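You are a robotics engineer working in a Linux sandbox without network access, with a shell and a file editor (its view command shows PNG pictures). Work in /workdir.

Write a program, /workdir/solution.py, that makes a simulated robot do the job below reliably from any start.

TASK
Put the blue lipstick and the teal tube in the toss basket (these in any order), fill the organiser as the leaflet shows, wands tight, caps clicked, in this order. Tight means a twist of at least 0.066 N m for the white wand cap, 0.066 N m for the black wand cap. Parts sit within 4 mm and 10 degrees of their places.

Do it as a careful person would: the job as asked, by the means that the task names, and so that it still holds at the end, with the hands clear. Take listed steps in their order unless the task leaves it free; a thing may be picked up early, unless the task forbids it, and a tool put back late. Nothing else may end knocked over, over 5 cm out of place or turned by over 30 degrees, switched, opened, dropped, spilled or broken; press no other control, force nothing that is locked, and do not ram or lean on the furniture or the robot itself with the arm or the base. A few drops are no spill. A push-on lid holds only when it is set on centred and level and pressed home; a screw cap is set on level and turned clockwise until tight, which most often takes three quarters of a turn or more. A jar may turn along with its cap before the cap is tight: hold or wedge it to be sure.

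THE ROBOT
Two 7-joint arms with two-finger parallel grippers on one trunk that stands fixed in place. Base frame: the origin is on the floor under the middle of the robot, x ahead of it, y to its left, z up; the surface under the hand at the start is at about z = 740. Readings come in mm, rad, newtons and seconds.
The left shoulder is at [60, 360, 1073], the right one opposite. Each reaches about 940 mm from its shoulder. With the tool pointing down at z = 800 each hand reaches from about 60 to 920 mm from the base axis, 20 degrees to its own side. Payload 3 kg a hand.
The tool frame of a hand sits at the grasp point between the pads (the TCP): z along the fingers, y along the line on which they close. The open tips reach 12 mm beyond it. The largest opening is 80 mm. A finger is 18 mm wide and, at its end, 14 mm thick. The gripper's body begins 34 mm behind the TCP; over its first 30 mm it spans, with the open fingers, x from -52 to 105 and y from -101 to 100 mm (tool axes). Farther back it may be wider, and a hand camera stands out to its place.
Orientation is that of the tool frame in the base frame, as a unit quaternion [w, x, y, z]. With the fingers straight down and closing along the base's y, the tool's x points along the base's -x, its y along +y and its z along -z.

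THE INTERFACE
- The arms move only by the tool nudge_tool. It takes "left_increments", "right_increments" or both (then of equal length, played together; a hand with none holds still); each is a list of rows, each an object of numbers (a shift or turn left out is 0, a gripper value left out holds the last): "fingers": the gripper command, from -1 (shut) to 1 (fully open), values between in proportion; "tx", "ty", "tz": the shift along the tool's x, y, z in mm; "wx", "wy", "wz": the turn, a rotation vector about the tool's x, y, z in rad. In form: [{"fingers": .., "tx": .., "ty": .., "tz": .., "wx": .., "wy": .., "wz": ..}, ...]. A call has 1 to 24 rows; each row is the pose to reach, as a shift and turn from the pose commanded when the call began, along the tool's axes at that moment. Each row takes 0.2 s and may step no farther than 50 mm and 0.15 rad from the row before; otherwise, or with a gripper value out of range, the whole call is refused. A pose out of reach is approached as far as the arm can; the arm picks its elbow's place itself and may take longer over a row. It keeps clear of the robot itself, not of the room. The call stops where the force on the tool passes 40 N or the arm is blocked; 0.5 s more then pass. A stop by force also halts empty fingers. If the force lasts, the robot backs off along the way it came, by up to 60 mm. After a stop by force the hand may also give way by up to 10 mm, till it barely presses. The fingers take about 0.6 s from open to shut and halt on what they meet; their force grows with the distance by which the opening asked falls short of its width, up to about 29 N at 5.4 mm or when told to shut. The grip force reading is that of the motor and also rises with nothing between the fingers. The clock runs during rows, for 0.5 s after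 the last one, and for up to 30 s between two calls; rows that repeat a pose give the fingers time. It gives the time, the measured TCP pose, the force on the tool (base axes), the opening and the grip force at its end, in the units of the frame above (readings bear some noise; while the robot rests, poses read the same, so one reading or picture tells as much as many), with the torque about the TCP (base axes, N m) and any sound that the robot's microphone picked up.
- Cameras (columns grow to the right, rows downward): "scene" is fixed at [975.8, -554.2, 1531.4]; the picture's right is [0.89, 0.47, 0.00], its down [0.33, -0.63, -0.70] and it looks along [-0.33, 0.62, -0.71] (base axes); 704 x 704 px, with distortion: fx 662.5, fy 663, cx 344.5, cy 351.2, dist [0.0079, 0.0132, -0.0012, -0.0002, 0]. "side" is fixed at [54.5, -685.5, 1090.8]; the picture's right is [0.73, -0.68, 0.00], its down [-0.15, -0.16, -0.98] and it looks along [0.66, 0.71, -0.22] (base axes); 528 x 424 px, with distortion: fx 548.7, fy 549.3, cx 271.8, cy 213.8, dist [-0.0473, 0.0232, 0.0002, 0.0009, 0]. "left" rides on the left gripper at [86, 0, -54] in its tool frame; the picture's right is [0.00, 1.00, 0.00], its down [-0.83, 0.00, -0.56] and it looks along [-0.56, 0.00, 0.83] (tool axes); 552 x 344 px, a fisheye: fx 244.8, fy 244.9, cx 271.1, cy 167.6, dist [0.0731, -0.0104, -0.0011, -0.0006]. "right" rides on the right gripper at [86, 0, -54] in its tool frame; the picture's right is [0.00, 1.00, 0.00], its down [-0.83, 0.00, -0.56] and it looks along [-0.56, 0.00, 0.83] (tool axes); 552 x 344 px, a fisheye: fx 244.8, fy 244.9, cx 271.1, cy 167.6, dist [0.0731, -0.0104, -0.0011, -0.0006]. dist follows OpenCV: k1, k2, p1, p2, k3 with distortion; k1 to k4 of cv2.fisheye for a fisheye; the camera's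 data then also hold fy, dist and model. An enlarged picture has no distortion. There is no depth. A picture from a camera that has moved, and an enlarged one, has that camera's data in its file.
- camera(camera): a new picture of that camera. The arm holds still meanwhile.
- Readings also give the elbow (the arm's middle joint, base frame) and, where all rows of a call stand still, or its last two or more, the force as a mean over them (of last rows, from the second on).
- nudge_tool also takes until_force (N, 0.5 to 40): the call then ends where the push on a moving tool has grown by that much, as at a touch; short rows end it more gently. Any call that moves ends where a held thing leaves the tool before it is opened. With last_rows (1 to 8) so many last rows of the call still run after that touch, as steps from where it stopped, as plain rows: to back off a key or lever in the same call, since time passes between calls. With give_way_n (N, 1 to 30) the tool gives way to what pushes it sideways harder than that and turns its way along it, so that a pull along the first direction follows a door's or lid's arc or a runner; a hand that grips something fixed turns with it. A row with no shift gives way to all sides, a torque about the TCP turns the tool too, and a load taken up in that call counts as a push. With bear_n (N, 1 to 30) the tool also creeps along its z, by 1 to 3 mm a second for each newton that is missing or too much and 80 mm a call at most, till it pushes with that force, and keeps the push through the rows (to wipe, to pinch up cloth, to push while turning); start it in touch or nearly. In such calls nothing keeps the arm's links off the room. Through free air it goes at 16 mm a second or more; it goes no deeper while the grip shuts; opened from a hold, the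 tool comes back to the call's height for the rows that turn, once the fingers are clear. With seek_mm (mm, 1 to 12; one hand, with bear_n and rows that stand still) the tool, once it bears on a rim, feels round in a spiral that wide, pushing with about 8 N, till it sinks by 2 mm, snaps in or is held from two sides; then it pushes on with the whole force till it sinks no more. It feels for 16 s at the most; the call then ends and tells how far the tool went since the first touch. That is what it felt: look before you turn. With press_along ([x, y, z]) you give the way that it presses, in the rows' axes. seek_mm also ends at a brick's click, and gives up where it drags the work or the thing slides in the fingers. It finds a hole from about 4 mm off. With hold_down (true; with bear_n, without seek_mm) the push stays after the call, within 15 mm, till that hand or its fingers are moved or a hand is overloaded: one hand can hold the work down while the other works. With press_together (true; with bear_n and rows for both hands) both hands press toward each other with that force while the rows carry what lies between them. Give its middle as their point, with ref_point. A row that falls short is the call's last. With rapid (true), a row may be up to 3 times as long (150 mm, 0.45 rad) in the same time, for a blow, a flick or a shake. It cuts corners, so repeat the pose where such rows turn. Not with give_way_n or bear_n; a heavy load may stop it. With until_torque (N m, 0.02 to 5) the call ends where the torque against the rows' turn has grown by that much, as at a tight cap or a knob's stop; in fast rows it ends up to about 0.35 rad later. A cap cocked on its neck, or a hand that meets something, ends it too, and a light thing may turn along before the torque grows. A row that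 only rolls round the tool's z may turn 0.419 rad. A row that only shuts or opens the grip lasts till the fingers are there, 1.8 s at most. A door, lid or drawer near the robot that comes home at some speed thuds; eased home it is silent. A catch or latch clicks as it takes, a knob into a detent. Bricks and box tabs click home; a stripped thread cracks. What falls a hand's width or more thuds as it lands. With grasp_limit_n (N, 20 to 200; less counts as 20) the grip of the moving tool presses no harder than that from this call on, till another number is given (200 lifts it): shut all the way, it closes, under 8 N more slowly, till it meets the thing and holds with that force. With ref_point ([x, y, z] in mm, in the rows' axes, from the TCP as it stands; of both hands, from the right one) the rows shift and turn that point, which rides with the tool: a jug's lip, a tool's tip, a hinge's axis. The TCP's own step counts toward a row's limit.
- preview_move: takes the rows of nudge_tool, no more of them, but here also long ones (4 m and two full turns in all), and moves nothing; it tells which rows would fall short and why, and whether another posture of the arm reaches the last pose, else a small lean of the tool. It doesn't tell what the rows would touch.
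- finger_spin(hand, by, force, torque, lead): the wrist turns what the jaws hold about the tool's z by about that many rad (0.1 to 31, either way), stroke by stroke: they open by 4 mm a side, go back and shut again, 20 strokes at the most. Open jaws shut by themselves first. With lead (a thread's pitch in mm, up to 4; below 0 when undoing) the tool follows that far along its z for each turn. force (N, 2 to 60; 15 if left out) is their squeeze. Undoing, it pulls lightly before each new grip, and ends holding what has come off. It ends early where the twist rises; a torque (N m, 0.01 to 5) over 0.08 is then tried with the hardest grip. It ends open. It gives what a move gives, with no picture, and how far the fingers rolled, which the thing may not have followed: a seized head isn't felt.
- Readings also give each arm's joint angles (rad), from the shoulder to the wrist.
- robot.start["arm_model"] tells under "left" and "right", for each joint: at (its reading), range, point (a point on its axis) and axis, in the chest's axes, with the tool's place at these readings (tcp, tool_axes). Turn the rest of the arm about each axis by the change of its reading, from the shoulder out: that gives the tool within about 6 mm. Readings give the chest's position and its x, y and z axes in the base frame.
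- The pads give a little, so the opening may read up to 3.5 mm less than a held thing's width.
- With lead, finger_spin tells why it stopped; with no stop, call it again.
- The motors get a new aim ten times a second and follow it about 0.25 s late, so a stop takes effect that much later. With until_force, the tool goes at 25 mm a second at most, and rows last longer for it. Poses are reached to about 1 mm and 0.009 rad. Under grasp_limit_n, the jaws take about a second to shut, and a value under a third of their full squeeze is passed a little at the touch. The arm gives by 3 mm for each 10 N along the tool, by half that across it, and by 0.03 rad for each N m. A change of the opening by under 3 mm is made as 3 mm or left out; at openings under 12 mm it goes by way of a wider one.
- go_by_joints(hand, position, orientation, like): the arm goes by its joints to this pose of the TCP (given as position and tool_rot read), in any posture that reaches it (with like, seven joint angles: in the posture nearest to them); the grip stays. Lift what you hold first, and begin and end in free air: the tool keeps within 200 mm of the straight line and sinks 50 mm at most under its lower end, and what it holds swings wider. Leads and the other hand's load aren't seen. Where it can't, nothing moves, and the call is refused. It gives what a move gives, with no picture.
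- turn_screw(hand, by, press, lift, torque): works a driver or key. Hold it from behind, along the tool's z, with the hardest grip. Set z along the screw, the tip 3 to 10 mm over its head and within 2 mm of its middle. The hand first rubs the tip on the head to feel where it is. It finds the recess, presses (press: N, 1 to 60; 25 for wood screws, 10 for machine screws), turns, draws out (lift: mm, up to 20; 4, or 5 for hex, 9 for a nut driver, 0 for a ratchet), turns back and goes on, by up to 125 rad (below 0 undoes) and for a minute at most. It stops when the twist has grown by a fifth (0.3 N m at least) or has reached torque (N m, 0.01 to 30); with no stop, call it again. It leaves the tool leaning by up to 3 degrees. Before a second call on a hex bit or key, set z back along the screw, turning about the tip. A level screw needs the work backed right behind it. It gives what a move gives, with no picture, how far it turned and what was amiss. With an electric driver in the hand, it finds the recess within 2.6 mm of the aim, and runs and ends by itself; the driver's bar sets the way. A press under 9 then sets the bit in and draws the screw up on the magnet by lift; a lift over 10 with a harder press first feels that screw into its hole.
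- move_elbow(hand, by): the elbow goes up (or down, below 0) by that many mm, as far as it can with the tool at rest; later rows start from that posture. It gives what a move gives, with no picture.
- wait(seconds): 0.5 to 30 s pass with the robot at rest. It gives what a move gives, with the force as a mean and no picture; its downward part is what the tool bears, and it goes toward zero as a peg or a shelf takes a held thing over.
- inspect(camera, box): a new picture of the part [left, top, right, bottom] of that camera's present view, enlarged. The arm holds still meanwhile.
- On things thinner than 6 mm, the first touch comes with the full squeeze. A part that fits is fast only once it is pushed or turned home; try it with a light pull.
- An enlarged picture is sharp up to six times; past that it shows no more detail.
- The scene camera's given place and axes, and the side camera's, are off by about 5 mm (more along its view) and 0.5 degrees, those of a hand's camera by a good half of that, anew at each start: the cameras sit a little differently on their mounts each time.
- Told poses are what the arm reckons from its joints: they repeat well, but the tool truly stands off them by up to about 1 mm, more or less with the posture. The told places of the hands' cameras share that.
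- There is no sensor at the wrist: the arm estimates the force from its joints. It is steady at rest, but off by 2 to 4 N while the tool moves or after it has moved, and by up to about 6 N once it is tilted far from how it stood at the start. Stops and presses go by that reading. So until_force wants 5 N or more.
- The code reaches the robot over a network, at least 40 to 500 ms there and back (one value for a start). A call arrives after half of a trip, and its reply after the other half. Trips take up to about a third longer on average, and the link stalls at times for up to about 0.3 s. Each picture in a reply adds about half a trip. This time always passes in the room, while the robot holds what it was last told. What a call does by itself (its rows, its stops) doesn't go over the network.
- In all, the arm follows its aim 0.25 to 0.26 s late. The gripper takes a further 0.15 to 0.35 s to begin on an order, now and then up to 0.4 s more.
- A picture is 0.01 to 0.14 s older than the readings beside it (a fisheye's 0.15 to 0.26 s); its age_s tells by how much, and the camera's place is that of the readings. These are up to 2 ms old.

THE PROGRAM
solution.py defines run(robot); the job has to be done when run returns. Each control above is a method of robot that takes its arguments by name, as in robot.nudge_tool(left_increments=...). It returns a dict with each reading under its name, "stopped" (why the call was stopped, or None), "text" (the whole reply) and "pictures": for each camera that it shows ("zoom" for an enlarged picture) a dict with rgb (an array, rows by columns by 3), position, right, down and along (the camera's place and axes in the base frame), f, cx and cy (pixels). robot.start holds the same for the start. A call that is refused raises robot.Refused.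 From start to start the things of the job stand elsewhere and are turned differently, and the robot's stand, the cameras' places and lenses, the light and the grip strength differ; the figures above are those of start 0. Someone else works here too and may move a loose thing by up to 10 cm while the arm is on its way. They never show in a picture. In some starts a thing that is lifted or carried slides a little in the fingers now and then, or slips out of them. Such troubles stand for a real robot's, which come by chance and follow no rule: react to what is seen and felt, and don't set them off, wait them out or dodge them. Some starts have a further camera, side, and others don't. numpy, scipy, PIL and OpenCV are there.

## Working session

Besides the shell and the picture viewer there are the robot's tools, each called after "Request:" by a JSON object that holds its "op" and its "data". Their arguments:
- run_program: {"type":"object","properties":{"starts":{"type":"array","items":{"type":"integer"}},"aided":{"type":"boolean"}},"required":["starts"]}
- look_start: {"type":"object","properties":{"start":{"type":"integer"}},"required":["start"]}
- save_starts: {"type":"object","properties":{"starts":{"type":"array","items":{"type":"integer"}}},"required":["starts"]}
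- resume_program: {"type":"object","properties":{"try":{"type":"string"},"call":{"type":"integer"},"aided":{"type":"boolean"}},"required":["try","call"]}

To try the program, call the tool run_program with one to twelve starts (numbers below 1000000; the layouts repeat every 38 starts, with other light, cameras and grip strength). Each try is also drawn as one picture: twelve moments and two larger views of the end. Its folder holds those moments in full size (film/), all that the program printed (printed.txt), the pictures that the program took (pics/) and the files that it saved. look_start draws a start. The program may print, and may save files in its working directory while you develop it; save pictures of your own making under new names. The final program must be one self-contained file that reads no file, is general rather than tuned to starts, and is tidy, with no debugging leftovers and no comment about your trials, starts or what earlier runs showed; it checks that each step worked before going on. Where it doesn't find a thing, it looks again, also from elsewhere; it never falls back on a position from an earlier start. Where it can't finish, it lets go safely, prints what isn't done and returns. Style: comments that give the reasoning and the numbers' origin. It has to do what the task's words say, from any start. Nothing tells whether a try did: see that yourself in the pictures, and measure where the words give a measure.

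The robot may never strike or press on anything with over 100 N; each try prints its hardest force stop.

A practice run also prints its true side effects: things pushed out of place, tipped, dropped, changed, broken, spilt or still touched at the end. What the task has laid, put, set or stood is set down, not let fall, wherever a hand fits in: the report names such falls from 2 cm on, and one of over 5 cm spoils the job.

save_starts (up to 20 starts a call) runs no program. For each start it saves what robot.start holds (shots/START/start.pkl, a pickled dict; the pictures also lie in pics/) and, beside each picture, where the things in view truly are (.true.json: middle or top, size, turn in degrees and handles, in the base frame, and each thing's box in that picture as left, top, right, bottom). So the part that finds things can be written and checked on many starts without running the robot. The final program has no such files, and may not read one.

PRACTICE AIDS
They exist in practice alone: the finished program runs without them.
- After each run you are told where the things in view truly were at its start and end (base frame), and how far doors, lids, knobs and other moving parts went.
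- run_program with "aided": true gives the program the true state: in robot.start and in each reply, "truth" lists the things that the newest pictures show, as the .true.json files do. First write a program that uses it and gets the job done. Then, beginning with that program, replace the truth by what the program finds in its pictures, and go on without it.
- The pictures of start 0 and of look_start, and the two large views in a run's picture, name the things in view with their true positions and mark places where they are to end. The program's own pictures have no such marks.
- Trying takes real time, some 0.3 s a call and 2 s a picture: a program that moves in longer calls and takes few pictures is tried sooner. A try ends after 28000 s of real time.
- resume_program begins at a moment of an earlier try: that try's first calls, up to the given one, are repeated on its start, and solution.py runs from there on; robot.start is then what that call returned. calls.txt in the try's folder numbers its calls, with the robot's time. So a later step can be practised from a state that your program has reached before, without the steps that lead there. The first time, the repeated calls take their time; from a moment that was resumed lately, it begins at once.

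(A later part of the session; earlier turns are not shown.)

Request:
{"op": "run_program", "data": {"starts": [117,120,123,125,126,131,133,134], "aided": true}}

```text
start 117: the simulator could not run this start; take another

start 120: the simulator could not run this start; take another

start 123: the simulator could not run this start; take another

start 125: the simulator could not run this start; take another

start 126: the simulator could not run this start; take another

start 131: the simulator could not run this start; take another

start 133: the simulator could not run this start; take another

start 134: the simulator could not run this start; take another
```

```bash
cd /workdir; ls runs | tail -10; ls -la runs/033* 2>/dev/null | head -30; df -h /workdir /tmp | cat; du -sh runs; free -m; ps aux --sort=-rss | head -5 | cut -c1-160
```

```text
032_start132
032_start140
033_start117
033_start120
033_start123
033_start125
033_start126
033_start131
033_start133
033_start134
runs/033_start117:
total 264
drwxr-xr-x   4 agent agent   4096 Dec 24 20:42 .
drwxr-xr-x 152 agent agent   4096 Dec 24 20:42 ..
drwxr-xr-x   2 agent agent  40960 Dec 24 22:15 .link
-rw-r--r--   1 agent agent  63558 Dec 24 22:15 log.txt
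drwxr-xr-x   2 agent agent  16384 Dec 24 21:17 pics
-rw-r--r--   1 agent agent    224 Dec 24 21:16 printed.txt
-rw-r--r--   1 agent agent 126250 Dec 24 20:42 solution.py

runs/033_start120:
total 304
drwxr-xr-x   4 agent agent   4096 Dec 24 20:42 .
drwxr-xr-x 152 agent agent   4096 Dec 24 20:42 ..
drwxr-xr-x   2 agent agent  61440 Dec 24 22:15 .link
-rw-r--r--   1 agent agent  88668 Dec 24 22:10 log.txt
drwxr-xr-x   2 agent agent  12288 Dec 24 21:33 pics
-rw-r--r--   1 agent agent    179 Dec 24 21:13 printed.txt
-rw-r--r--   1 agent agent 126250 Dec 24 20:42 solution.py

runs/033_start123:
total 276
drwxr-xr-x   4 agent agent   4096 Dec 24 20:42 .
drwxr-xr-x 152 agent agent   4096 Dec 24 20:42 ..
drwxr-xr-x   2 agent agent  40960 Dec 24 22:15 .link
-rw-r--r--   1 agent agent  77860 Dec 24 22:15 log.txt
drwxr-xr-x   2 agent agent  12288 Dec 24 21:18 pics
-rw-r--r--   1 agent agent    182 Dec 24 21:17 printed.txt
-rw-r--r--   1 agent agent 126250 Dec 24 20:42 solution.py

Filesystem      Size  Used Avail Use% Mounted on
/dev/vda        252G  9.2G   72G  12% /
/dev/vda        252G  9.2G   72G  12% /
7.4G	runs
               total        used        free      shared  buff/cache   available
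Mem:            3984         351        3638          13         237        3633
Swap:              0           0           0
USER       PID %CPU %MEM    VSZ   RSS TTY      STAT START   TIME COMMAND
root         1  0.5  0.3  67532 15036 ?        S<Ll 06:00   5:46 /process_api --firecracker-init --addr 0.0.0.0:2024 --max-ws-buffer-size 32768 --block-local-co
agent    10095  0.0  0.1   7112  4220 ?        R    22:15   0:00 ps aux --sort=-rss
agent      444  0.0  0.0   6212  3428 ?        Ss   06:01   0:00 bash /dev/fd/3
```

```bash
cd /workdir && for s in 117 120 123 125 126 131 133 134; do d=runs/033_start$s; echo "--- $s $(ls $d/pics | wc -l) pics; last pic $(ls -t --time-style=+%H:%M -l $d/pics | sed -n 2p | awk '{print $6}')"; cat $d/printed.txt | cut -c1-150; grep -E "^==" $d/log.txt | tail -1; grep -E "^      #" $d/log.txt | tail -1 | cut -c1-140; grep -vE "^  File|^    [a-z~^]" $d/log.txt | tail -3 | cut -c1-200; done
```

```text
--- 117 380 pics; last pic 00:00
Looking again: the black wand cap slipped out of the fingers.
Looking again: no hand can get at the black wand cap.
Looking again: no hand can get at the black wand cap.
Looking again: no hand can get at the black wand cap.
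== #764 t=1694 black wand cap
      #821 r 6 rows   [582.1, -75.9, 890.3] y-180 F [0.1, 0.0, 0.6] M -0.07 gap 80.1 J -0.5 1.0 -0.8 -2.1 e1289 
      #820 r 24 rows   [581.7, -75.4, 890.1] y-195 F [-0.1, 1.8, -0.1] M -0.05 gap 80.1 J -0.4 1.0 -0.7 -1.9 e1295 
      #821 r 6 rows   [582.1, -75.9, 890.3] y-180 F [0.1, 0.0, 0.6] M -0.07 gap 80.1 J -0.5 1.0 -0.8 -2.1 e1289 
    #823 anyhow black wand cap [582.  -75.8 833.7] 1 q 0.32 lean 42 [604.6 -93.  823.2] err [-87.4  15.   74.2] dyaw -32 ttilt 90
--- 120 356 pics; last pic 00:00
Looking again: the teal tube slipped out of the fingers.
Looking again: the black lipstick slipped out of the fingers.
Looking again: the red lipstick slipped out of the fingers.
== #938 t=2064 gold cap
      #954 l 7 rows {'until_force': 12}  [629.3, 72.2, 865.7] y57 F [-1.3, 0.6, 1.1] M -0.06 gap 19.2 J 0.8 -0.3 -0.2 1.7 e1300 
      #954 l 7 rows {'until_force': 12}  [629.3, 72.2, 865.7] y57 F [-1.3, 0.6, 1.1] M -0.06 gap 19.2 J 0.8 -0.3 -0.2 1.7 e1300 
    #956 examine_load gold cap q 0.85 shift [-0.3 -0.1 -0.2] err [-0.3 -0.3 -0.1] dyaw 0 ttilt 0
    #956 examine gold lipstick q 0.83 shift [-0.3 -0.4  0. ] err [-0.5  0.1  0. ] dyaw -0 ttilt 0
--- 123 306 pics; last pic 00:00
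Looking again: the teal tube slipped out of the fingers.
Looking again: the purple lip cream slipped out of the fingers.
Looking again: the gold lipstick slipped out of the fingers.
== #788 t=1656 gold lipstick
      #847 r 11 rows   [469.6, -29.8, 1000.8] y-0 F [3.3, 0.8, 0.5] M 0.16 gap 80.0 J 0.9 -0.2 0.0 0.7 e1387 
  renew organiser q 0.32 err [-0.7 -0.6  0. ] dyaw -0 ttilt 0
  renew basket q 0.82 err [-0.3 -1.  -2. ] dyaw -0 ttilt None
  search gold lipstick 1 {'name': 'gold satin lipstick', 'centre': [742.0, 352.0, 750.0], 'size': [20.0, 20.0, 68.0], 'yaw': -35.0, 'tilt': 90, 'foot_top_z': [737.0, 763.0]}
--- 125 354 pics; last pic 00:00
Looking again: the teal tube slipped out of the fingers.
Looking again: the gold lipstick slipped out of the fingers.
Looking again: the black lipstick slipped out of the fingers.
== #951 t=2030 red lipstick
      #969 l 3 rows {'until_force': 12}  [544.4, 24.3, 837.1] y-119 F [-1.8, -1.3, 0.2] M 0.13 gap 13.9 J -1.5 2.2 0.5 -1.7 e1250 
      #969 l 3 rows {'until_force': 12}  [544.4, 24.3, 837.1] y-119 F [-1.8, -1.3, 0.2] M 0.13 gap 13.9 J -1.5 2.2 0.5 -1.7 e1250 
    #971 examine_load red lipstick q 0.71 shift [-0.7  0.3  0.4] err [-0.7 -0.6 -0.7] dyaw -0 ttilt 1
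    #971 examine organiser q 0.89 shift [-0.5  0.2 -0. ] err [-0.9 -0.1 -0. ] dyaw -0 ttilt 0
--- 126 326 pics; last pic 00:00
Looking again: the teal tube slipped out of the fingers.
Looking again: the gold lipstick slipped out of the fingers.
Looking again: the red lipstick slipped out of the fingers.
== #821 t=1739 red lipstick
      #881 r 11 rows   [469.7, -29.2, 999.9] y-0 F [0.3, -0.5, 0.4] M -0.03 gap 79.5 J 0.7 0.0 0.0 0.7 e1387 
  renew organiser q 0.54 err [-0.6  0.2  0. ] dyaw -1 ttilt 0
  renew basket q 0.86 err [-0.3  0.6 -2. ] dyaw -0 ttilt None
  search red lipstick 1 {'name': 'red satin lipstick', 'centre': [639.0, 237.0, 774.0], 'size': [20.0, 20.0, 68.0], 'yaw': -51.0, 'tilt': 0, 'foot_top_z': [740.0, 808.0]}
--- 131 346 pics; last pic 00:00
Looking again: the white wand cap slipped out of the fingers.
Looking again: the black wand cap is not seen where it was.
== #937 t=2071 gold cap
      #954 l 2 rows {'until_force': 12}  [582.1, 151.0, 866.4] y-10 F [1.3, 1.7, -2.9] M 0.05 gap 18.7 J 0.1 0.3 -0.2 0.3 e1340 
      #954 l 2 rows {'until_force': 12}  [582.1, 151.0, 866.4] y-10 F [1.3, 1.7, -2.9] M 0.05 gap 18.7 J 0.1 0.3 -0.2 0.3 e1340 
    #956 examine_load gold cap q 0.78 shift [0.2 0.3 0.3] err [ 0.4 -0.3 -0.1] dyaw 0 ttilt 0
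    #956 examine gold lipstick q 0.76 shift [-0.3  0.   0. ] err [-0.2 -0.3 -0. ] dyaw 0 ttilt 0
--- 133 350 pics; last pic 00:00
Looking again: the blue lipstick slipped out of the fingers.
Looking again: the green lipstick slipped out of the fingers.
== #985 t=1763 black cap
      #1002 l 2 rows {'until_force': 12}  [528.5, 71.7, 870.8] y-35 F [-3.1, 1.4, 1.8] M -0.03 gap 18.9 J 0.6 0.0 0.0 -0.1 e1348 
      #1002 l 2 rows {'until_force': 12}  [528.5, 71.7, 870.8] y-35 F [-3.1, 1.4, 1.8] M -0.03 gap 18.9 J 0.6 0.0 0.0 -0.1 e1348 
    #1004 examine_load black cap q 0.85 shift [-0.2 -0.4 -0.1] err [ 0.1 -0.1 -0.8] dyaw -0 ttilt 0
    #1004 examine black lipstick q 0.82 shift [0. 0. 0.] err [-0.5 -0.4 -0. ] dyaw 0 ttilt 0
--- 134 342 pics; last pic 00:00
Looking again: the blue lipstick slipped out of the fingers.
Looking again: the red lipstick slipped out of the fingers.
Looking again: the green lipstick slipped out of the fingers.
== #896 t=1701 green lipstick
      #955 r 11 rows   [469.7, -29.3, 999.5] y0 F [-0.3, 1.2, -0.5] M 0.07 gap 80.0 J 1.8 -1.1 0.1 0.6 e1386 
  renew organiser q 0.38 err [ 0.5 -1.6  0. ] dyaw 0 ttilt 0
  renew basket q 0.82 err [ 1.5  0.2 -2. ] dyaw 0 ttilt None
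  search green lipstick 1 {'name': 'green satin lipstick', 'centre': [483.0, 110.0, 750.0], 'size': [20.0, 20.0, 76.0], 'yaw': 107.0, 'tilt': 90, 'foot_top_z': [739.0, 761.0]}
```

```bash
cd /workdir; free -m; df -h . | tail -1; ps aux --sort=-rss | head -8; ls; wc src/*
```

```text
               total        used        free      shared  buff/cache   available
Mem:            3984         352        3637          13         237        3632
Swap:              0           0           0
/dev/vda        252G  9.2G   72G  12% /
USER       PID %CPU %MEM    VSZ   RSS TTY      STAT START   TIME COMMAND
root         1  0.5  0.3  67508 15020 ?        S<Ll 06:00   5:46 /process_api --firecracker-init --addr 0.0.0.0:2024 --max-ws-buffer-size 32768 --block-local-connections --log-vsock-port 5002 --control-vsock-port 5001 --listen-vsock-port 2024 --tcp-readiness-only --auth-required
agent    10267  0.0  0.1   7112  4236 ?        R    22:16   0:00 ps aux --sort=-rss
agent      444  0.0  0.0   6212  3684 ?        Ss   06:01   0:00 bash /dev/fd/3
agent    10260  0.0  0.0   6212  3420 ?        S    22:16   0:00 bash /dev/fd/3
agent    10268  0.0  0.0   7696  3168 ?        S    22:16   0:00 head -8
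agent    10261  0.0  0.0   5952  2932 ?        S    22:16   0:00 bash /dev/fd/3
__pycache__
build.py
dev.py
ds.py
ed.py
falls.pkl
fd.py
found0.pkl
found1.pkl
kp.py
leaflets.pkl
lg.py
lib0.py
m1.txt
m2.txt
mock.py
mont.py
mounts.pkl
o1.txt
o2.txt
off.py
p1.py
p10.py
p11.py
p12.py
p13.py
p14.py
p2.py
p3.py
p4.py
p5.py
p6.py
p7.py
p8.py
p9.py
pics
runs
sh.py
shots
sol.py
solution.py
src
src_v1
src_v2
start0
summ.py
t1.py
t10.py
t11.py
t12.py
t13.py
t14.py
t15.py
t16.py
t17.py
t18.py
t2.py
t20.py
t21.py
t22.py
t23.py
t24.py
t25.py
t26.py
t27.py
t28.py
t29.py
t3.py
t30.py
t31.py
t32.py
t33.py
t34.py
t35.py
t36.py
t37.py
t38.py
t39.py
t4.py
t40.py
t41.py
t42.py
t43.py
t44.py
t45.py
t46.py
t47.py
t48.py
t49.py
t5.py
t50.py
t51.py
t52.py
t53.py
t54.py
t55.py
t56.py
t6.py
t7.py
t8.py
t9.py
t_cal.py
t_cal2.py
t_col.py
top.py
v
   290   1883  13897 src/a_things.py
   269   1903  14936 src/b_see.py
   248   1818  12934 src/c_find.py
   141   1125   8267 src/c_gone.py
   222   1480  11952 src/d_arm.py
   425   3360  25497 src/e_plan.py
   567   3458  29712 src/f_job.py
    34    105   2301 src/z_collect.py
   113    562   8880 src/z_dev.py
    51    162   2788 src/z_drop.txt
     1      7     95 src/z_drop2.txt
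     1     21    140 src/z_drop3.txt
     1     27    175 src/z_drop4.txt
    12     36    922 src/z_exp.py
    24     82   1293 src/z_reach.py
  2399  16029 133789 total
```

```bash
cd /workdir; cat build.py; cat src/a_things.py src/b_see.py
```

```text
import glob,sys
src=''.join(open(f).read() for f in sorted(glob.glob('/workdir/src/[a-y]_*.py')))
open('/workdir/sol.py','w').write(src)
if len(sys.argv)>1:
    open('/workdir/solution.py','w').write(src+''.join(open('/workdir/src/'+f).read() for f in sys.argv[1:] if f!='final'))
"""Sort the lip cosmetics: toss two, and fill the organiser as its leaflet shows.

The hand cameras do all the seeing. A survey finds the things by their colours, and the gold
frames of the organiser calibrate the cameras' mounts. Before every grip and every insertion
the edges of a solid model are fitted to a close picture. A planner picks the hand, its yaw and
its tilt by reach and clearance. Things are lowered by touch, and each step is checked.

Lengths are mm and angles degrees unless said otherwise; positions are in the base frame.
"""
import contextlib
import copy
import functools
import itertools
import math
from collections import namedtuple

import cv2
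import numpy as np
from scipy.optimize import least_squares
from scipy.spatial import cKDTree
from scipy.spatial.transform import Rotation

TABLE = 740.0
X, Y, Z = np.eye(3)
HANDS = ('left', 'right')


class Trouble(Exception):
    """A step did not work; the text says what was seen or felt."""


class Blocked(Trouble):
    """An arm did not get to a pose."""


class Short(Blocked):
    """It was the arm's own joints that kept it from the pose."""


class Hidden(Trouble):
    """A picture shows too little of a thing to tell whether it is there."""


def turn(axis, degrees):
    return Rotation.from_rotvec(np.asarray(axis) * math.radians(degrees)).as_matrix()


def unit(v):
    return v / (np.linalg.norm(v, axis=-1, keepdims=True) + 1e-9)


def wrap(angle, period=360):
    return (angle + period / 2) % period - period / 2


def bearing(v):
    return math.degrees(math.atan2(v[1], v[0]))


def table_grid(xs, ys, height=0.0):
    x, y = np.meshgrid(xs, ys, indexing='ij')
    return np.stack([x, y, np.full(x.shape, TABLE + height)], -1)


# ----------------------------------------------------------------------------- the things
# A thing is a stack of parts along its own z. A part runs from height z0 to z1; its section
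# is a rounded rectangle with the half sizes `foot` at z0 and `head` at z1. `rims` names the
# rims that make a sharp edge in a picture: 'f' the foot, 'b' and 'n' the back and the near half
# of the head. All sizes were measured in close pictures.
class Part(namedtuple('Part', 'z0 z1 foot head corner rims colour')):
    def half(self, height):
        share = np.clip((height - self.z0) / (self.z1 - self.z0), 0, 1)
        return np.array(self.foot) * (1 - share) + np.array(self.head) * share


# `marks` are the heights at which its colours tell it from afar, `grips` those at which the TCP
# may take it, `width` what the pads meet there, `period` the turn after which it looks the same.
class Kind(namedtuple('Kind', 'parts marks grips width period')):
    def part_at(self, height):
        return min(self.parts, key=lambda part: max(part.z0 - height, height - part.z1))

    def bands(self, heights):
        """(height, half sizes, colour) at each of the heights."""
        return [(h, self.part_at(h).half(h), self.part_at(h).colour) for h in heights]


BEVEL = 0.3  # upper rims are rounded, which draws their outline in by this much


def rod(z0, z1, radius, rims, colour):
    return Part(z0, z1, (radius, radius), (radius, radius), radius, rims, colour)


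def bar(z0, z1, half, corner, rims, colour):
    return Part(z0, z1, (half, half), (half, half), corner, rims, colour)


def open_lipstick(case, sleeve, top=68):
    """Taken by its sleeve, so that the pads never touch the soft bullet."""
    parts = [rod(0.6, 32, 9.9, 'fb', case), rod(32, 54, 7.6, 'b', sleeve), rod(54, top, 6.1, 'f', 'bullet')]
    return Kind(parts, (8, 24, 44, 57), (53, 58), 15.2, 0)


def lipstick_cap(colour):
    return Kind([rod(0, 44, 9.9, 'fb', colour)], (7, 22, 38), (39, 43, 48), 20, 0)


def open_bottle(colour):
    """The glass is hard to see, so the model is the cream, the shoulder, the neck and its mouth."""
    parts = [bar(6, 58, 8.3, 2.7, 'fb', colour), bar(57.2, 58, 9.7, 2.5, 'bn', colour),
             rod(57, 66, 3.8, 'fbn', 'black'), rod(65.9, 66, 2.8, 'bn', 'black')]
    return Kind(parts, (12, 25, 38, 52), (53, 57, 62), 19, 90)


def sealed_bottle(colour, cap):
    parts = [bar(6, 56.5, 8.2, 2.5, 'f', colour), bar(56.5, 98, 9.5, 3, 'fbn', cap)]
    return Kind(parts, (12, 26, 42, 72, 90), (90, 94), 19, 90)


def wand(colour, tip):
    parts = [rod(0, 12, 1.8, 'f', tip), rod(12, 46, 1.25, '', 'white'),
             bar(46, 50, 9.5, 3, 'f', colour), bar(50, 86, 9.5, 3, 'fbn', colour)]
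    return Kind(parts, (62, 72, 82), (80, 83), 19, 90)


KINDS = {
    'blue lipstick': open_lipstick('blue', 'gold', top=60),
    'teal tube': Kind([rod(0, 18, 9.5, 'f', 'white'), Part(18, 82, (9, 9), (0.7, 13.3), 9, 'fb', 'teal')],
                      (24, 45, 68), (58,), 19, 180),
    'pink lip cream': open_bottle('pink'),
    'purple lip cream': open_bottle('purple'),
    'orange lip cream': sealed_bottle('orange', 'gold'),
    'brown lip cream': sealed_bottle('brown', 'silver'),
    'white wand cap': wand('white', 'pink'),
    'black wand cap': wand('black', 'purple'),
    'gold lipstick': open_lipstick('gold', 'silver'),
    'black lipstick': open_lipstick('black', 'gold'),
    'red lipstick': open_lipstick('red', 'gold'),
    'green lipstick': Kind([rod(0, 76, 9.9, 'fb', 'green')], (8, 20, 52, 68), (70, 74), 20, 0),
    'gold cap': lipstick_cap('gold'),
    'black cap': lipstick_cap('black'),
    'red cap': lipstick_cap('red'),
    'organiser': Kind([Part(0, 30, (90, 50), (90, 50), 2, '', 'marble')], (), (), 0, 360),
    'basket': Kind([Part(0, 54, (56, 33), (66, 42.5), 13, 'fbn', 'grey')], (), (), 0, 180),
    'stand': Kind([Part(0, 58, (39, 18), (39, 18), 1, 'fbn', 'wood')], (), (), 0, 360),
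}

# The leaflet, read from the organiser's front (the side marked KEEP, its -y): the cell of each
# thing in the organiser's frame, and what goes on what.
CELLS = {'pink lip cream': (-60, 26), 'orange lip cream': (-20, 26),
         'purple lip cream': (20, 26), 'brown lip cream': (60, 26),
         'gold lipstick': (-60, -20), 'black lipstick': (-20, -20),
         'red lipstick': (20, -20), 'green lipstick': (60, -20)}
WANDS = {'white wand cap': 'pink lip cream', 'black wand cap': 'purple lip cream'}
CAPS = {'gold cap': 'gold lipstick', 'black cap': 'black lipstick', 'red cap': 'red lipstick'}
TOSS = ('teal tube', 'blue lipstick')  # the tube first: should it fall over, it needs the whole floor
LOOSE = (*TOSS, *CELLS, *CAPS)
ORDER = (*TOSS, *list(CELLS)[:4], *WANDS, *list(CELLS)[4:], *CAPS)
BASES = {**dict.fromkeys(TOSS, 'basket'), **dict.fromkeys(CELLS, 'organiser'), **WANDS, **CAPS}
CELL_FLOOR = 10.0    # above the organiser's underside
GIRTH = 9.7          # the height of a lying thing's axis: all are 19 to 20 across
FRAME_HALF = 13.6    # from a cell's middle to the middle of the 2 mm gold line round it
WAND_HOLES = {'white wand cap': (-22.5, 0, 12), 'black wand cap': (22.5, 0, 12)}  # tips in the stand


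def section(half, corner, count):
    """Evenly spaced points round a rounded rectangle."""
    corner = min(corner, *half)
    angles = (np.arange(65) + 0.5) * math.pi / 32
    ring = np.stack([np.cos(angles), np.sin(angles)], 1)
    ring = np.sign(ring) * (np.array(half) - corner) + corner * ring
    run = np.r_[0, np.cumsum(np.linalg.norm(np.diff(ring, axis=0), axis=1))]
    at = np.arange(count) * run[-1] / count
    return np.stack([np.interp(at, run, ring[:, 0]), np.interp(at, run, ring[:, 1])], 1)


class Body:
    """A thing at a place: `foot` is the middle of its underside, `axes` holds its x, y, z."""

    def __init__(self, name, foot, axes=np.eye(3)):
        self.name, self.kind = name, KINDS[name]
        self.foot, self.axes = np.array(foot, float), np.array(axes, float)
        self.height = self.kind.parts[-1].z1
        self.lean = math.degrees(math.acos(np.clip(self.axes[2, 2], -1, 1)))
        self.lying = self.lean > 12
        self.yaw = bearing(self.axes[:, 2 if self.lying else 0])  # of a lying thing: from its foot to its head
        self.middle = self.point(self.height / 2 * Z)

    def point(self, local):
        return self.foot + np.asarray(local, float) @ self.axes.T

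    def local(self, points):
        return (np.asarray(points, float) - self.foot) @ self.axes

    def moved(self, shift=np.zeros(3), rotation=np.eye(3), pivot=None):
        pivot = self.foot if pivot is None else pivot
        return Body(self.name, pivot + rotation @ (self.foot - pivot) + shift, rotation @ self.axes)

    def distance(self, points):
        """From its surface, below zero inside."""
        p = self.local(points)
        nearest = np.inf
        for part in self.kind.parts:
            half = part.half(p[..., 2:])
            corner = np.minimum(part.corner, half.min(-1))
            q = np.abs(p[..., :2]) - half + corner[..., None]
            side = np.linalg.norm(np.maximum(q, 0), axis=-1) + np.minimum(q.max(-1), 0) - corner
            end = np.maximum(part.z0 - p[..., 2], p[..., 2] - part.z1)
            outside = np.hypot(np.maximum(side, 0), np.maximum(end, 0))
            nearest = np.minimum(nearest, outside + np.minimum(np.maximum(side, end), 0))
        return nearest

    def hides(self, points, eye):
        """Which of the points it hides from the eye: each ray is walked where it passes near."""
        size = math.hypot(self.height / 2, max(math.hypot(*p.head) for p in self.kind.parts))
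        rays = unit(eye - points)
        along = ((self.middle - points) * rays).sum(1)
        near = np.linalg.norm(points + along[:, None] * rays - self.middle, axis=1) < size
        steps = np.maximum(along[near, None] + np.linspace(-size, size, 60), 1.0)
        hidden = np.zeros(len(points), bool)
        hidden[near] = (self.distance(points[near, None] + steps[..., None] * rays[near, None]) < -0.45).any(1)
        return hidden

    def edges(self, eye):
        """Points on its rims and on its outline as seen from the eye, and their tangents."""
        points, tangents = [], []
        if self.name == 'organiser':
            for cell, side, along in itertools.product(CELLS.values(), (X, Y, -X, -Y), range(-9, 10, 3)):
                tangents.append(np.cross(Z, side))
                points.append(np.r_[cell, self.height] + FRAME_HALF * side + along * tangents[-1])
            return self.point(points), np.array(tangents) @ self.axes.T
        view = self.local(eye)[:2]
        for part in self.kind.parts:
            ends = []
            for z, half, bevel, back, near in ((part.z0, part.foot, 0, 'f', 'f'), (part.z1, part.head, BEVEL, 'b', 'n')):
                ring = np.c_[section(half, part.corner, 192), np.full(192, z)]
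                sight = ring[:, :2] - view
                aside = np.arctan2(sight[:, 0] * view[1] - sight[:, 1] * view[0], -sight @ view)
                ends.append(ring[[aside.argmin(), aside.argmax()]])
                along = unit(np.roll(ring, -1, 0) - np.roll(ring, 1, 0))
                outward = np.cross(along, Z)
                sharp = np.where((outward[:, :2] * sight).sum(1) < 0, near in part.rims, back in part.rims)
                sharp &= np.arange(192) % (4 if max(half) > 5 else 8) == 0
                points += list((ring - bevel * (Z + outward))[sharp])
                tangents += list(along[sharp])
            for low, high in zip(*ends):
                for share in np.linspace(0, 1, int((part.z1 - part.z0) / 2.5) + 3)[1:-1]:
                    points.append(low + share * (high - low))
                    tangents.append(unit(high - low))
        points, tangents = self.point(points), np.array(tangents) @ self.axes.T
        seen = ~self.hides(points, eye)
        return points[seen], tangents[seen]

    def skin(self):
        """Points on its surface, some 5 mm apart, for clearance checks. Bottles get their glass,
        the organiser its top, and the basket the inside of its rim."""
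        points = [(x, y, 30) for x in range(-80, 81, 10) for y in range(-40, 41, 10)] * (self.name == 'organiser')
        points += [(x, y, 54) for x, y in section((60, 36.5), 9, 80)] * (self.name == 'basket')
        for part in self.kind.parts:
            for z in np.linspace(part.z0, part.z1, int((part.z1 - part.z0) / 8) + 2):
                half = part.half(z)
                half = np.maximum(half, 9.5) if 'cream' in self.name and half[0] > 5 else half
                ring = section(half, part.corner, max(12, int(half.sum() * 0.8)))
                points += [(*p, z) for p in ring]
        return self.point(points)


def resting(name, place, yaw, lying=False):
    """Standing or lying on a floor, with its foot over that place on it. The tube lies on its
    cap's shoulder and its flat tail, which has it droop by 7.8 degrees."""
    if not lying:
        return Body(name, place, turn(Z, yaw))
    droop = 7.8 * (name == 'teal tube')
    return Body(name, np.add(place, (GIRTH + 18 * math.sin(math.radians(droop))) * Z), turn(Z, yaw) @ turn(Y, 90 + droop))


@functools.lru_cache(64)
def hand_boxes(gap):
    """The hand as boxes (low corner, high corner) in tool axes: the sizes given for it, made
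    finer from pictures of one hand taken by the other. The first six are the fingers."""
    finger = [((-9, 0, -5), (9, 14, 12)), ((-10, 0, -14), (10, 20, -5)), ((-11, 0, -34), (11, 27, -14))]
    boxes = [np.array(box) + Y * gap / 2 for box in finger]
    boxes += [np.sort(box * (1, -1, 1), axis=0) for box in boxes]
    boxes += [((-21, -101, -50), (21, 101, -34)), ((-26, -101, -75), (26, 101, -50)),
              ((-33, -101, -105), (33, 101, -75)),                                   # body
              ((-52, -25, -80), (-20, 25, -41)),                                     # box on its back
              ((76, -17, -85), (106, 17, -47)), ((20, -13, -102), (90, 13, -66)),    # camera, stalk
              ((-62, -62, -280), (62, 62, -100))]                                    # wrist
    return np.array(boxes, float)


# ----------------------------------------------------------------------------- pictures
# Colours as (lightness, red - green, blue - green), in natural logs of the ratio to the white
# table, which cancels the light and the camera's cast. The values are medians of the things.
COLOURS = {'red': (-1.0, 0.72, 0.06), 'pink': (-0.5, 0.46, 0.18), 'purple': (-0.7, 0.23, 0.33),
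           'blue': (-1.0, -0.13, 0.48), 'teal': (-0.6, -0.47, 0.08), 'green': (-1.2, -0.21, -0.19),
           'gold': (-0.3, 0.10, -0.46), 'wood': (-0.62, 0.18, -0.31), 'orange': (-0.65, 0.45, -0.23),
           'brown': (-0.8, 0.21, -0.08), 'marble': (-0.15, 0.19, -0.03), 'bullet': (-0.9, 0.68, 0.06),
           'black': (-1.45, 0, 0), 'grey': (-0.8, 0, 0.02), 'silver': (-0.3, 0.03, -0.03),
           'white': (-0.3, 0.02, -0.03), 'table': (0, 0, 0)}
PALE = ('white', 'silver')  # these can't be told from the table


def derived(method):
    """For the images that a view derives from its picture: each is worked out once."""
    @functools.wraps(method)
    def image(view, *key):
        if (method, key) not in view.images:
            view.images[method, key] = method(view, *key)
        return view.images[method, key]
    return image


class View:
    """A picture of a hand camera. `tool` is the hand's (position, axes, gap) at that moment,
    `white` the table's colour in this camera, `mount` the correction of the camera's place."""

    def __init__(self, picture, tool, white, mount):
        self.picture, self.tool, self.white = picture, tool, white
        self.remount(mount)
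        self.usable = self._usable()
        self.images = {}

    def remount(self, mount):
        """`mount`: a shift (mm) and a turn (mrad) of the camera, in its own axes."""
        told = np.array([self.picture[key] for key in ('right', 'down', 'along')])
        self.eye = self.picture['position'] + mount[:3] @ told
        self.axes = Rotation.from_rotvec(mount[3:] / 1000).as_matrix() @ told

    def project(self, points):
        p, c = self.picture, (np.asarray(points, float) - self.eye) @ self.axes.T
        if p.get('model') == 'fisheye':
            radius = np.hypot(c[..., 0], c[..., 1]) + 1e-9
            angle = np.minimum(np.arctan2(radius, c[..., 2]), 1.5)
            scale = angle * np.polyval([*p['dist'][::-1], 1], angle * angle) / radius
        else:
            scale = 1 / np.maximum(c[..., 2], 1e-3)
        return c[..., :2] * scale[..., None] * (p['f'], p.get('fy', p['f'])) + (p['cx'], p['cy'])

    def _usable(self):
        """1 where the picture shows the room: not the hand itself, nor the lens's dark rim."""
        rows, columns = self.picture['rgb'].shape[:2]
        mask = np.ones((rows, columns), np.uint8)
        position, axes, gap = self.tool
        lattice = np.array(list(itertools.product((0, 0.5, 1), repeat=3)))
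        for low, high in hand_boxes(gap)[:7]:
            pixels = self.project(position + (low - 0.7 + lattice * (high - low + 1.4)) @ axes.T)
            cv2.fillConvexPoly(mask, cv2.convexHull(np.clip(pixels, -9999, 9999).astype(np.int32)), 0)
        if self.picture.get('model') == 'fisheye':
            v, u = np.ogrid[:rows, :columns]
            mask[np.hypot(u - self.picture['cx'], v - self.picture['cy']) > 1.08 * self.picture['f']] = 0
        return mask.astype(np.float32)

    def without(self, hulls):
        """A copy in which all that lies within the outline of each set of points is unusable."""
        view = copy.copy(self)
        view.usable = self.usable.copy()
        for points in hulls:
            pixels = self.project(points[(points - self.eye) @ self.axes[2] > 10])
            if len(pixels):
                cv2.fillConvexPoly(view.usable, cv2.convexHull(np.clip(pixels, -9999, 9999).astype(np.int32)), 0)
        view.usable = cv2.erode(view.usable, np.ones((3, 3)))
        return view

    @staticmethod
    def read(image, pixels):
        """The image at these pixels, zero outside it."""
        flat = np.asarray(pixels, np.float32).reshape(-1, 2)
        padded = np.resize(flat, (-(-len(flat) // 512), 512, 2))  # remap wants a small rectangle
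        values = cv2.remap(image, padded, None, cv2.INTER_LINEAR).reshape(-1, *image.shape[2:])
        return values[:len(flat)].reshape(pixels.shape[:-1] + image.shape[2:])

    def sample(self, image, points):
        return self.read(image, self.project(points))

    def shows(self, points):
        return self.sample(self.usable, points) > 0.99

    def blurred(self, width):
        return cv2.GaussianBlur((self.picture['rgb'] / self.white).astype(np.float32), (0, 0), width)

    @derived
    def smooth(self):
        return self.blurred(0.8)

    @derived
    def tones(self):
        """Lightness, red and blue, as in COLOURS. Exposure and shadows change, so lightness is
        counted from the table in this picture."""
        logs = np.log(self.blurred(0.7) * 150 + 10)
        light, red, blue = logs.mean(2), logs[..., 0] - logs[..., 1], logs[..., 2] - logs[..., 1]
        neutral = (np.hypot(red, blue) < 0.1) & (self.usable > 0)
        return light - (np.percentile(light[neutral], 65) if neutral.mean() > 0.15 else math.log(140)), red, blue

    @derived
    def _colour(self, name):
        """Shade, gloss and blur change lightness and saturation much more than hue, so the tolerance
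        is narrow only across the hue. In bytes, as a survey has some 200 such images."""
        (light, red, blue), (own_light, own_red, own_blue) = self.tones(), COLOURS[name]
        strength, light = math.hypot(own_red, own_blue), light - own_light
        if strength > 0.1:
            along = np.maximum((red * own_red + blue * own_blue) / strength, 0.01)
            across = (red * own_blue - blue * own_red) / strength
            spread = 0.02 + along * (0.3 if name == 'bullet' else 0.09)
            miss = (np.log(along / strength) / 0.42) ** 2 + (across / spread) ** 2 + (light / 0.35) ** 2
        else:
            light = {'black': np.maximum(light, 0), 'table': np.minimum(light, 0)}.get(name, light)
            spread = 0.05 if name in ('table', 'grey') else 0.1
            miss = ((red - own_red) ** 2 + (blue - own_blue) ** 2) / spread ** 2 + (light / 0.33) ** 2
        return np.rint(255 * np.exp(-miss / 2)).astype(np.uint8)

    def colour(self, name):
        """How well each pixel matches a colour, 0 to 1."""
        return self._colour(name) * np.float32(1 / 255)

    @derived
    def gold(self):
        """Yellowness, in which the organiser's frames stand out from both marble and holes."""
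        return np.maximum(-self.tones()[2], 0)

    @derived
    def reddish(self):
        return np.clip(self.tones()[1] / 0.12, 0, 1)

    @derived
    def bare(self):
        """1 where nothing but the table shows."""
        return cv2.erode((self.colour('table') > 0.25).astype(np.float32), np.ones((3, 3)))

    def profiles(self, points, tangents, reach, gold):
        """Edge strength (0 to 1) along the normal of each model edge, out to `reach` mm.
        Returns it with the pixels, the normals and the scale in pixels a mm."""
        pixels = self.project(points)
        along = unit(self.project(points + 0.1 * tangents) - pixels)
        normals = along[:, ::-1] * (1, -1)
        scale = self.picture['f'] / np.median(np.linalg.norm(points - self.eye, axis=1))
        half, span = int(reach * scale) + 2, max(2, round(2 * scale)) if gold else 1
        line = pixels[:, None] + np.arange(-half - span, half + span + 1)[:, None] * normals[:, None]
        image = self.gold() if gold else self.smooth()
        values = sum(self.read(image, line + aside * along[:, None]) for aside in (-1.5, 0, 1.5)) / 3
        before, after = values[:, :-2 * span], values[:, 2 * span:]
        if gold:  # the middle of a line 2 mm wide
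            values = cv2.GaussianBlur(values, (0, 1), 0.6 * scale)
            strength = np.maximum(values[:, span:-span] - (before + after) / 2, 0) / 0.08
        else:  # a step, with a change of colour counting double since shadows have none
            grey = (after - before).mean(2)
            tint = ((after - before - grey[..., None]) ** 2).sum(2)
            strength = np.sqrt(grey ** 2 + 2 * tint) / (cv2.blur((before + after).mean(2) / 2, (9, 1)) + 0.3) / 0.06
        return strength / (1 + strength) * (self.read(self.usable, line[:, span:-span]) > 0.99), pixels, normals, scale


# ----------------------------------------------------------------------------- fitting edges
Fit = namedtuple('Fit', 'body quality matches')
# How a fit may move a body. It searches the plane of the first two columns of `frame` and turns
# about the third; `slack` is the expected error of its 3 shifts (mm) and 3 turns (degrees).
Freedom = namedtuple('Freedom', 'frame pivot slack')


def visible_edges(view, body, others):
    points, tangents = body.edges(view.eye)
    keep = view.shows(points)
    for other in others:
        if other.name != body.name and np.linalg.norm(other.foot - body.foot) < 200:
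            keep &= ~other.hides(points, view.eye)
    return points[keep], tangents[keep]


def edge_rates(view, points, pixels, normals, freedom):
    """How many pixels each edge moves along its normal for a mm, or a degree, of each freedom."""
    moves = [np.broadcast_to(axis, points.shape) for axis in freedom.frame.T]
    moves += [np.cross(axis, points - freedom.pivot) * math.pi / 180 for axis in freedom.frame.T]
    return np.stack([((view.project(points + 0.1 * m) - pixels) * normals).sum(1) * 10 for m in moves], 1)


def search_edges(views, body, others, freedom, reach):
    """The shift within `reach` that lays the most model edges on edges of the pictures."""
    steps = np.linspace(-reach, reach, 2 * int(min(reach / 0.4, 20)) + 1)
    shifts = np.array(list(itertools.product(steps, steps)))
    total, count = np.zeros(len(shifts)), 0
    for view in views:
        points, tangents = visible_edges(view, body, others)
        if len(points) < 8:
            continue
        strength, pixels, normals, scale = view.profiles(points, tangents, 1.5 * reach + 1, body.name == 'organiser')
        strength = cv2.dilate(strength, np.ones((1, 2 * int(scale * (steps[1] - steps[0]) * 0.6) + 1)))
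        strength -= strength.mean(1, keepdims=True)  # an edge in a busy place proves little
        offsets = edge_rates(view, points, pixels, normals, freedom)[:, :2] @ shifts.T
        index = np.clip(np.rint(offsets).astype(int) + strength.shape[1] // 2, 0, strength.shape[1] - 1)
        total += np.take_along_axis(strength, index, 1).sum(0)
        count += len(points)
    return total.max() / (count + 10), body.moved(freedom.frame[:, :2] @ shifts[total.argmax()])


def refine_edges(views, body, others, freedom, windows=(1.2, 0.8, 0.5, 0.4)):
    """Robust least squares on the nearest edges, in ever narrower windows (mm)."""
    done, fit = np.zeros(6), Fit(body, 0.0, [])
    for window in windows:
        rates, misses, weights, matches = [], [], [], []
        for view in views:
            points, tangents = visible_edges(view, body, others)
            if len(points) < 8:
                continue
            strength, pixels, normals, scale = view.profiles(points, tangents, 2 * window, body.name == 'organiser')
            offsets = np.arange(1, strength.shape[1] - 1) - strength.shape[1] // 2
            before, at, after = strength[:, :-2], strength[:, 1:-1], strength[:, 2:]
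            peaks = at * (at >= before) * (at > after) * np.exp(-(offsets / max(window * scale, 1.2)) ** 2 / 2)
            pick = np.arange(len(peaks)), peaks.argmax(1)
            bend = np.minimum(before[pick] - 2 * at[pick] + after[pick], -1e-6)
            found = offsets[pick[1]] + np.clip((before[pick] - after[pick]) / bend / 2, -0.5, 0.5)
            rates.append(edge_rates(view, points, pixels, normals, freedom) / scale)
            misses.append(found / scale)
            weights.append(np.clip(peaks[pick] * 2.5 - 0.5, 0, 1))
            matches.append((view, body.local(points), pixels + found[:, None] * normals, normals / scale, weights[-1]))
        if not rates:
            break
        rates, misses, weights = map(np.concatenate, (rates, misses, weights))
        prior, step = np.diag(1 / np.square(freedom.slack)), np.zeros(6)
        for _ in range(4):
            w = weights / (1 + ((misses - rates @ step) / (window / 2)) ** 2) / 0.4 ** 2
            step = np.linalg.solve(rates.T @ (w[:, None] * rates) + prior, rates.T @ (w * misses) - prior @ done)
        done += step
        rotation = Rotation.from_rotvec(freedom.frame @ np.radians(step[3:])).as_matrix()
        body = body.moved(freedom.frame @ step[:3], rotation, freedom.pivot)
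        fit = Fit(body, weights.sum() / (len(weights) + 10), matches)
    return fit


def fit_edges(views, body, others, freedom, reach, turns=(0,)):
    """Search, then refine. `quality` is the share of the model's edges that were found."""
    starts = [body.moved(rotation=turn(freedom.frame[:, 2], t), pivot=freedom.pivot) for t in turns]
    found = sorted((search_edges(views, start, others, freedom, reach) for start in starts), key=lambda f: -f[0])
    return max((refine_edges(views, start, others, freedom) for _, start in found[:2]), key=lambda f: f.quality)


def fit_held(view, load, others, pivot):
    """The grip tells a held thing's place better than a picture does along the camera's sight.
    What it can't tell is how far the thing has slid along itself since, nor its lean of a degree
    or so towards one finger, so these are searched for; what is known already gets a head start.
    A bottle can slide 20 mm and still hang by its neck."""
    freedom = Freedom(load.axes[:, [0, 2, 1]], pivot, (0.15, 0.5, 0.3, 0.3, 0.3, 0.3))

    def best(known, guesses):
        fits = [refine_edges([view], body, others, freedom, (0.8, 0.5)) for body in (known, *guesses)]
        return max(fits, key=lambda fit: fit.quality + 0.07 * (fit is fits[0]))

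    slid = best(load, [load.moved(-slide * load.axes[:, 2]) for slide in range(-8, 23) if abs(slide) > 1]).body
    return best(slid, [slid.moved(rotation=turn(slid.axes[:, 0], lean), pivot=pivot) for lean in (-1, 1)])


def fit_resting(views, body, others, reach, spin=4, head_start=0):
    """For a thing that stands or lies at a known height, and may have turned by `spin`. Gloss
    makes false edges, so the place where it is known to be can be given a head start."""
    spin = min(spin, 16 if body.lying else body.kind.period / 2)
    turns = np.linspace(-spin, spin, 2 * math.ceil(spin / (4 if spin < 20 else 9)) + 1)
    freedom = Freedom(np.eye(3), body.middle, (20, 20, 0.001, 0.001, 0.001, 20 if spin else 0.001))
    found = fit_edges(views, body, others, freedom, reach, turns)
    stayed = refine_edges(views, body, others, freedom) if head_start else found
    return stayed if stayed.quality + head_start > found.quality else found
```

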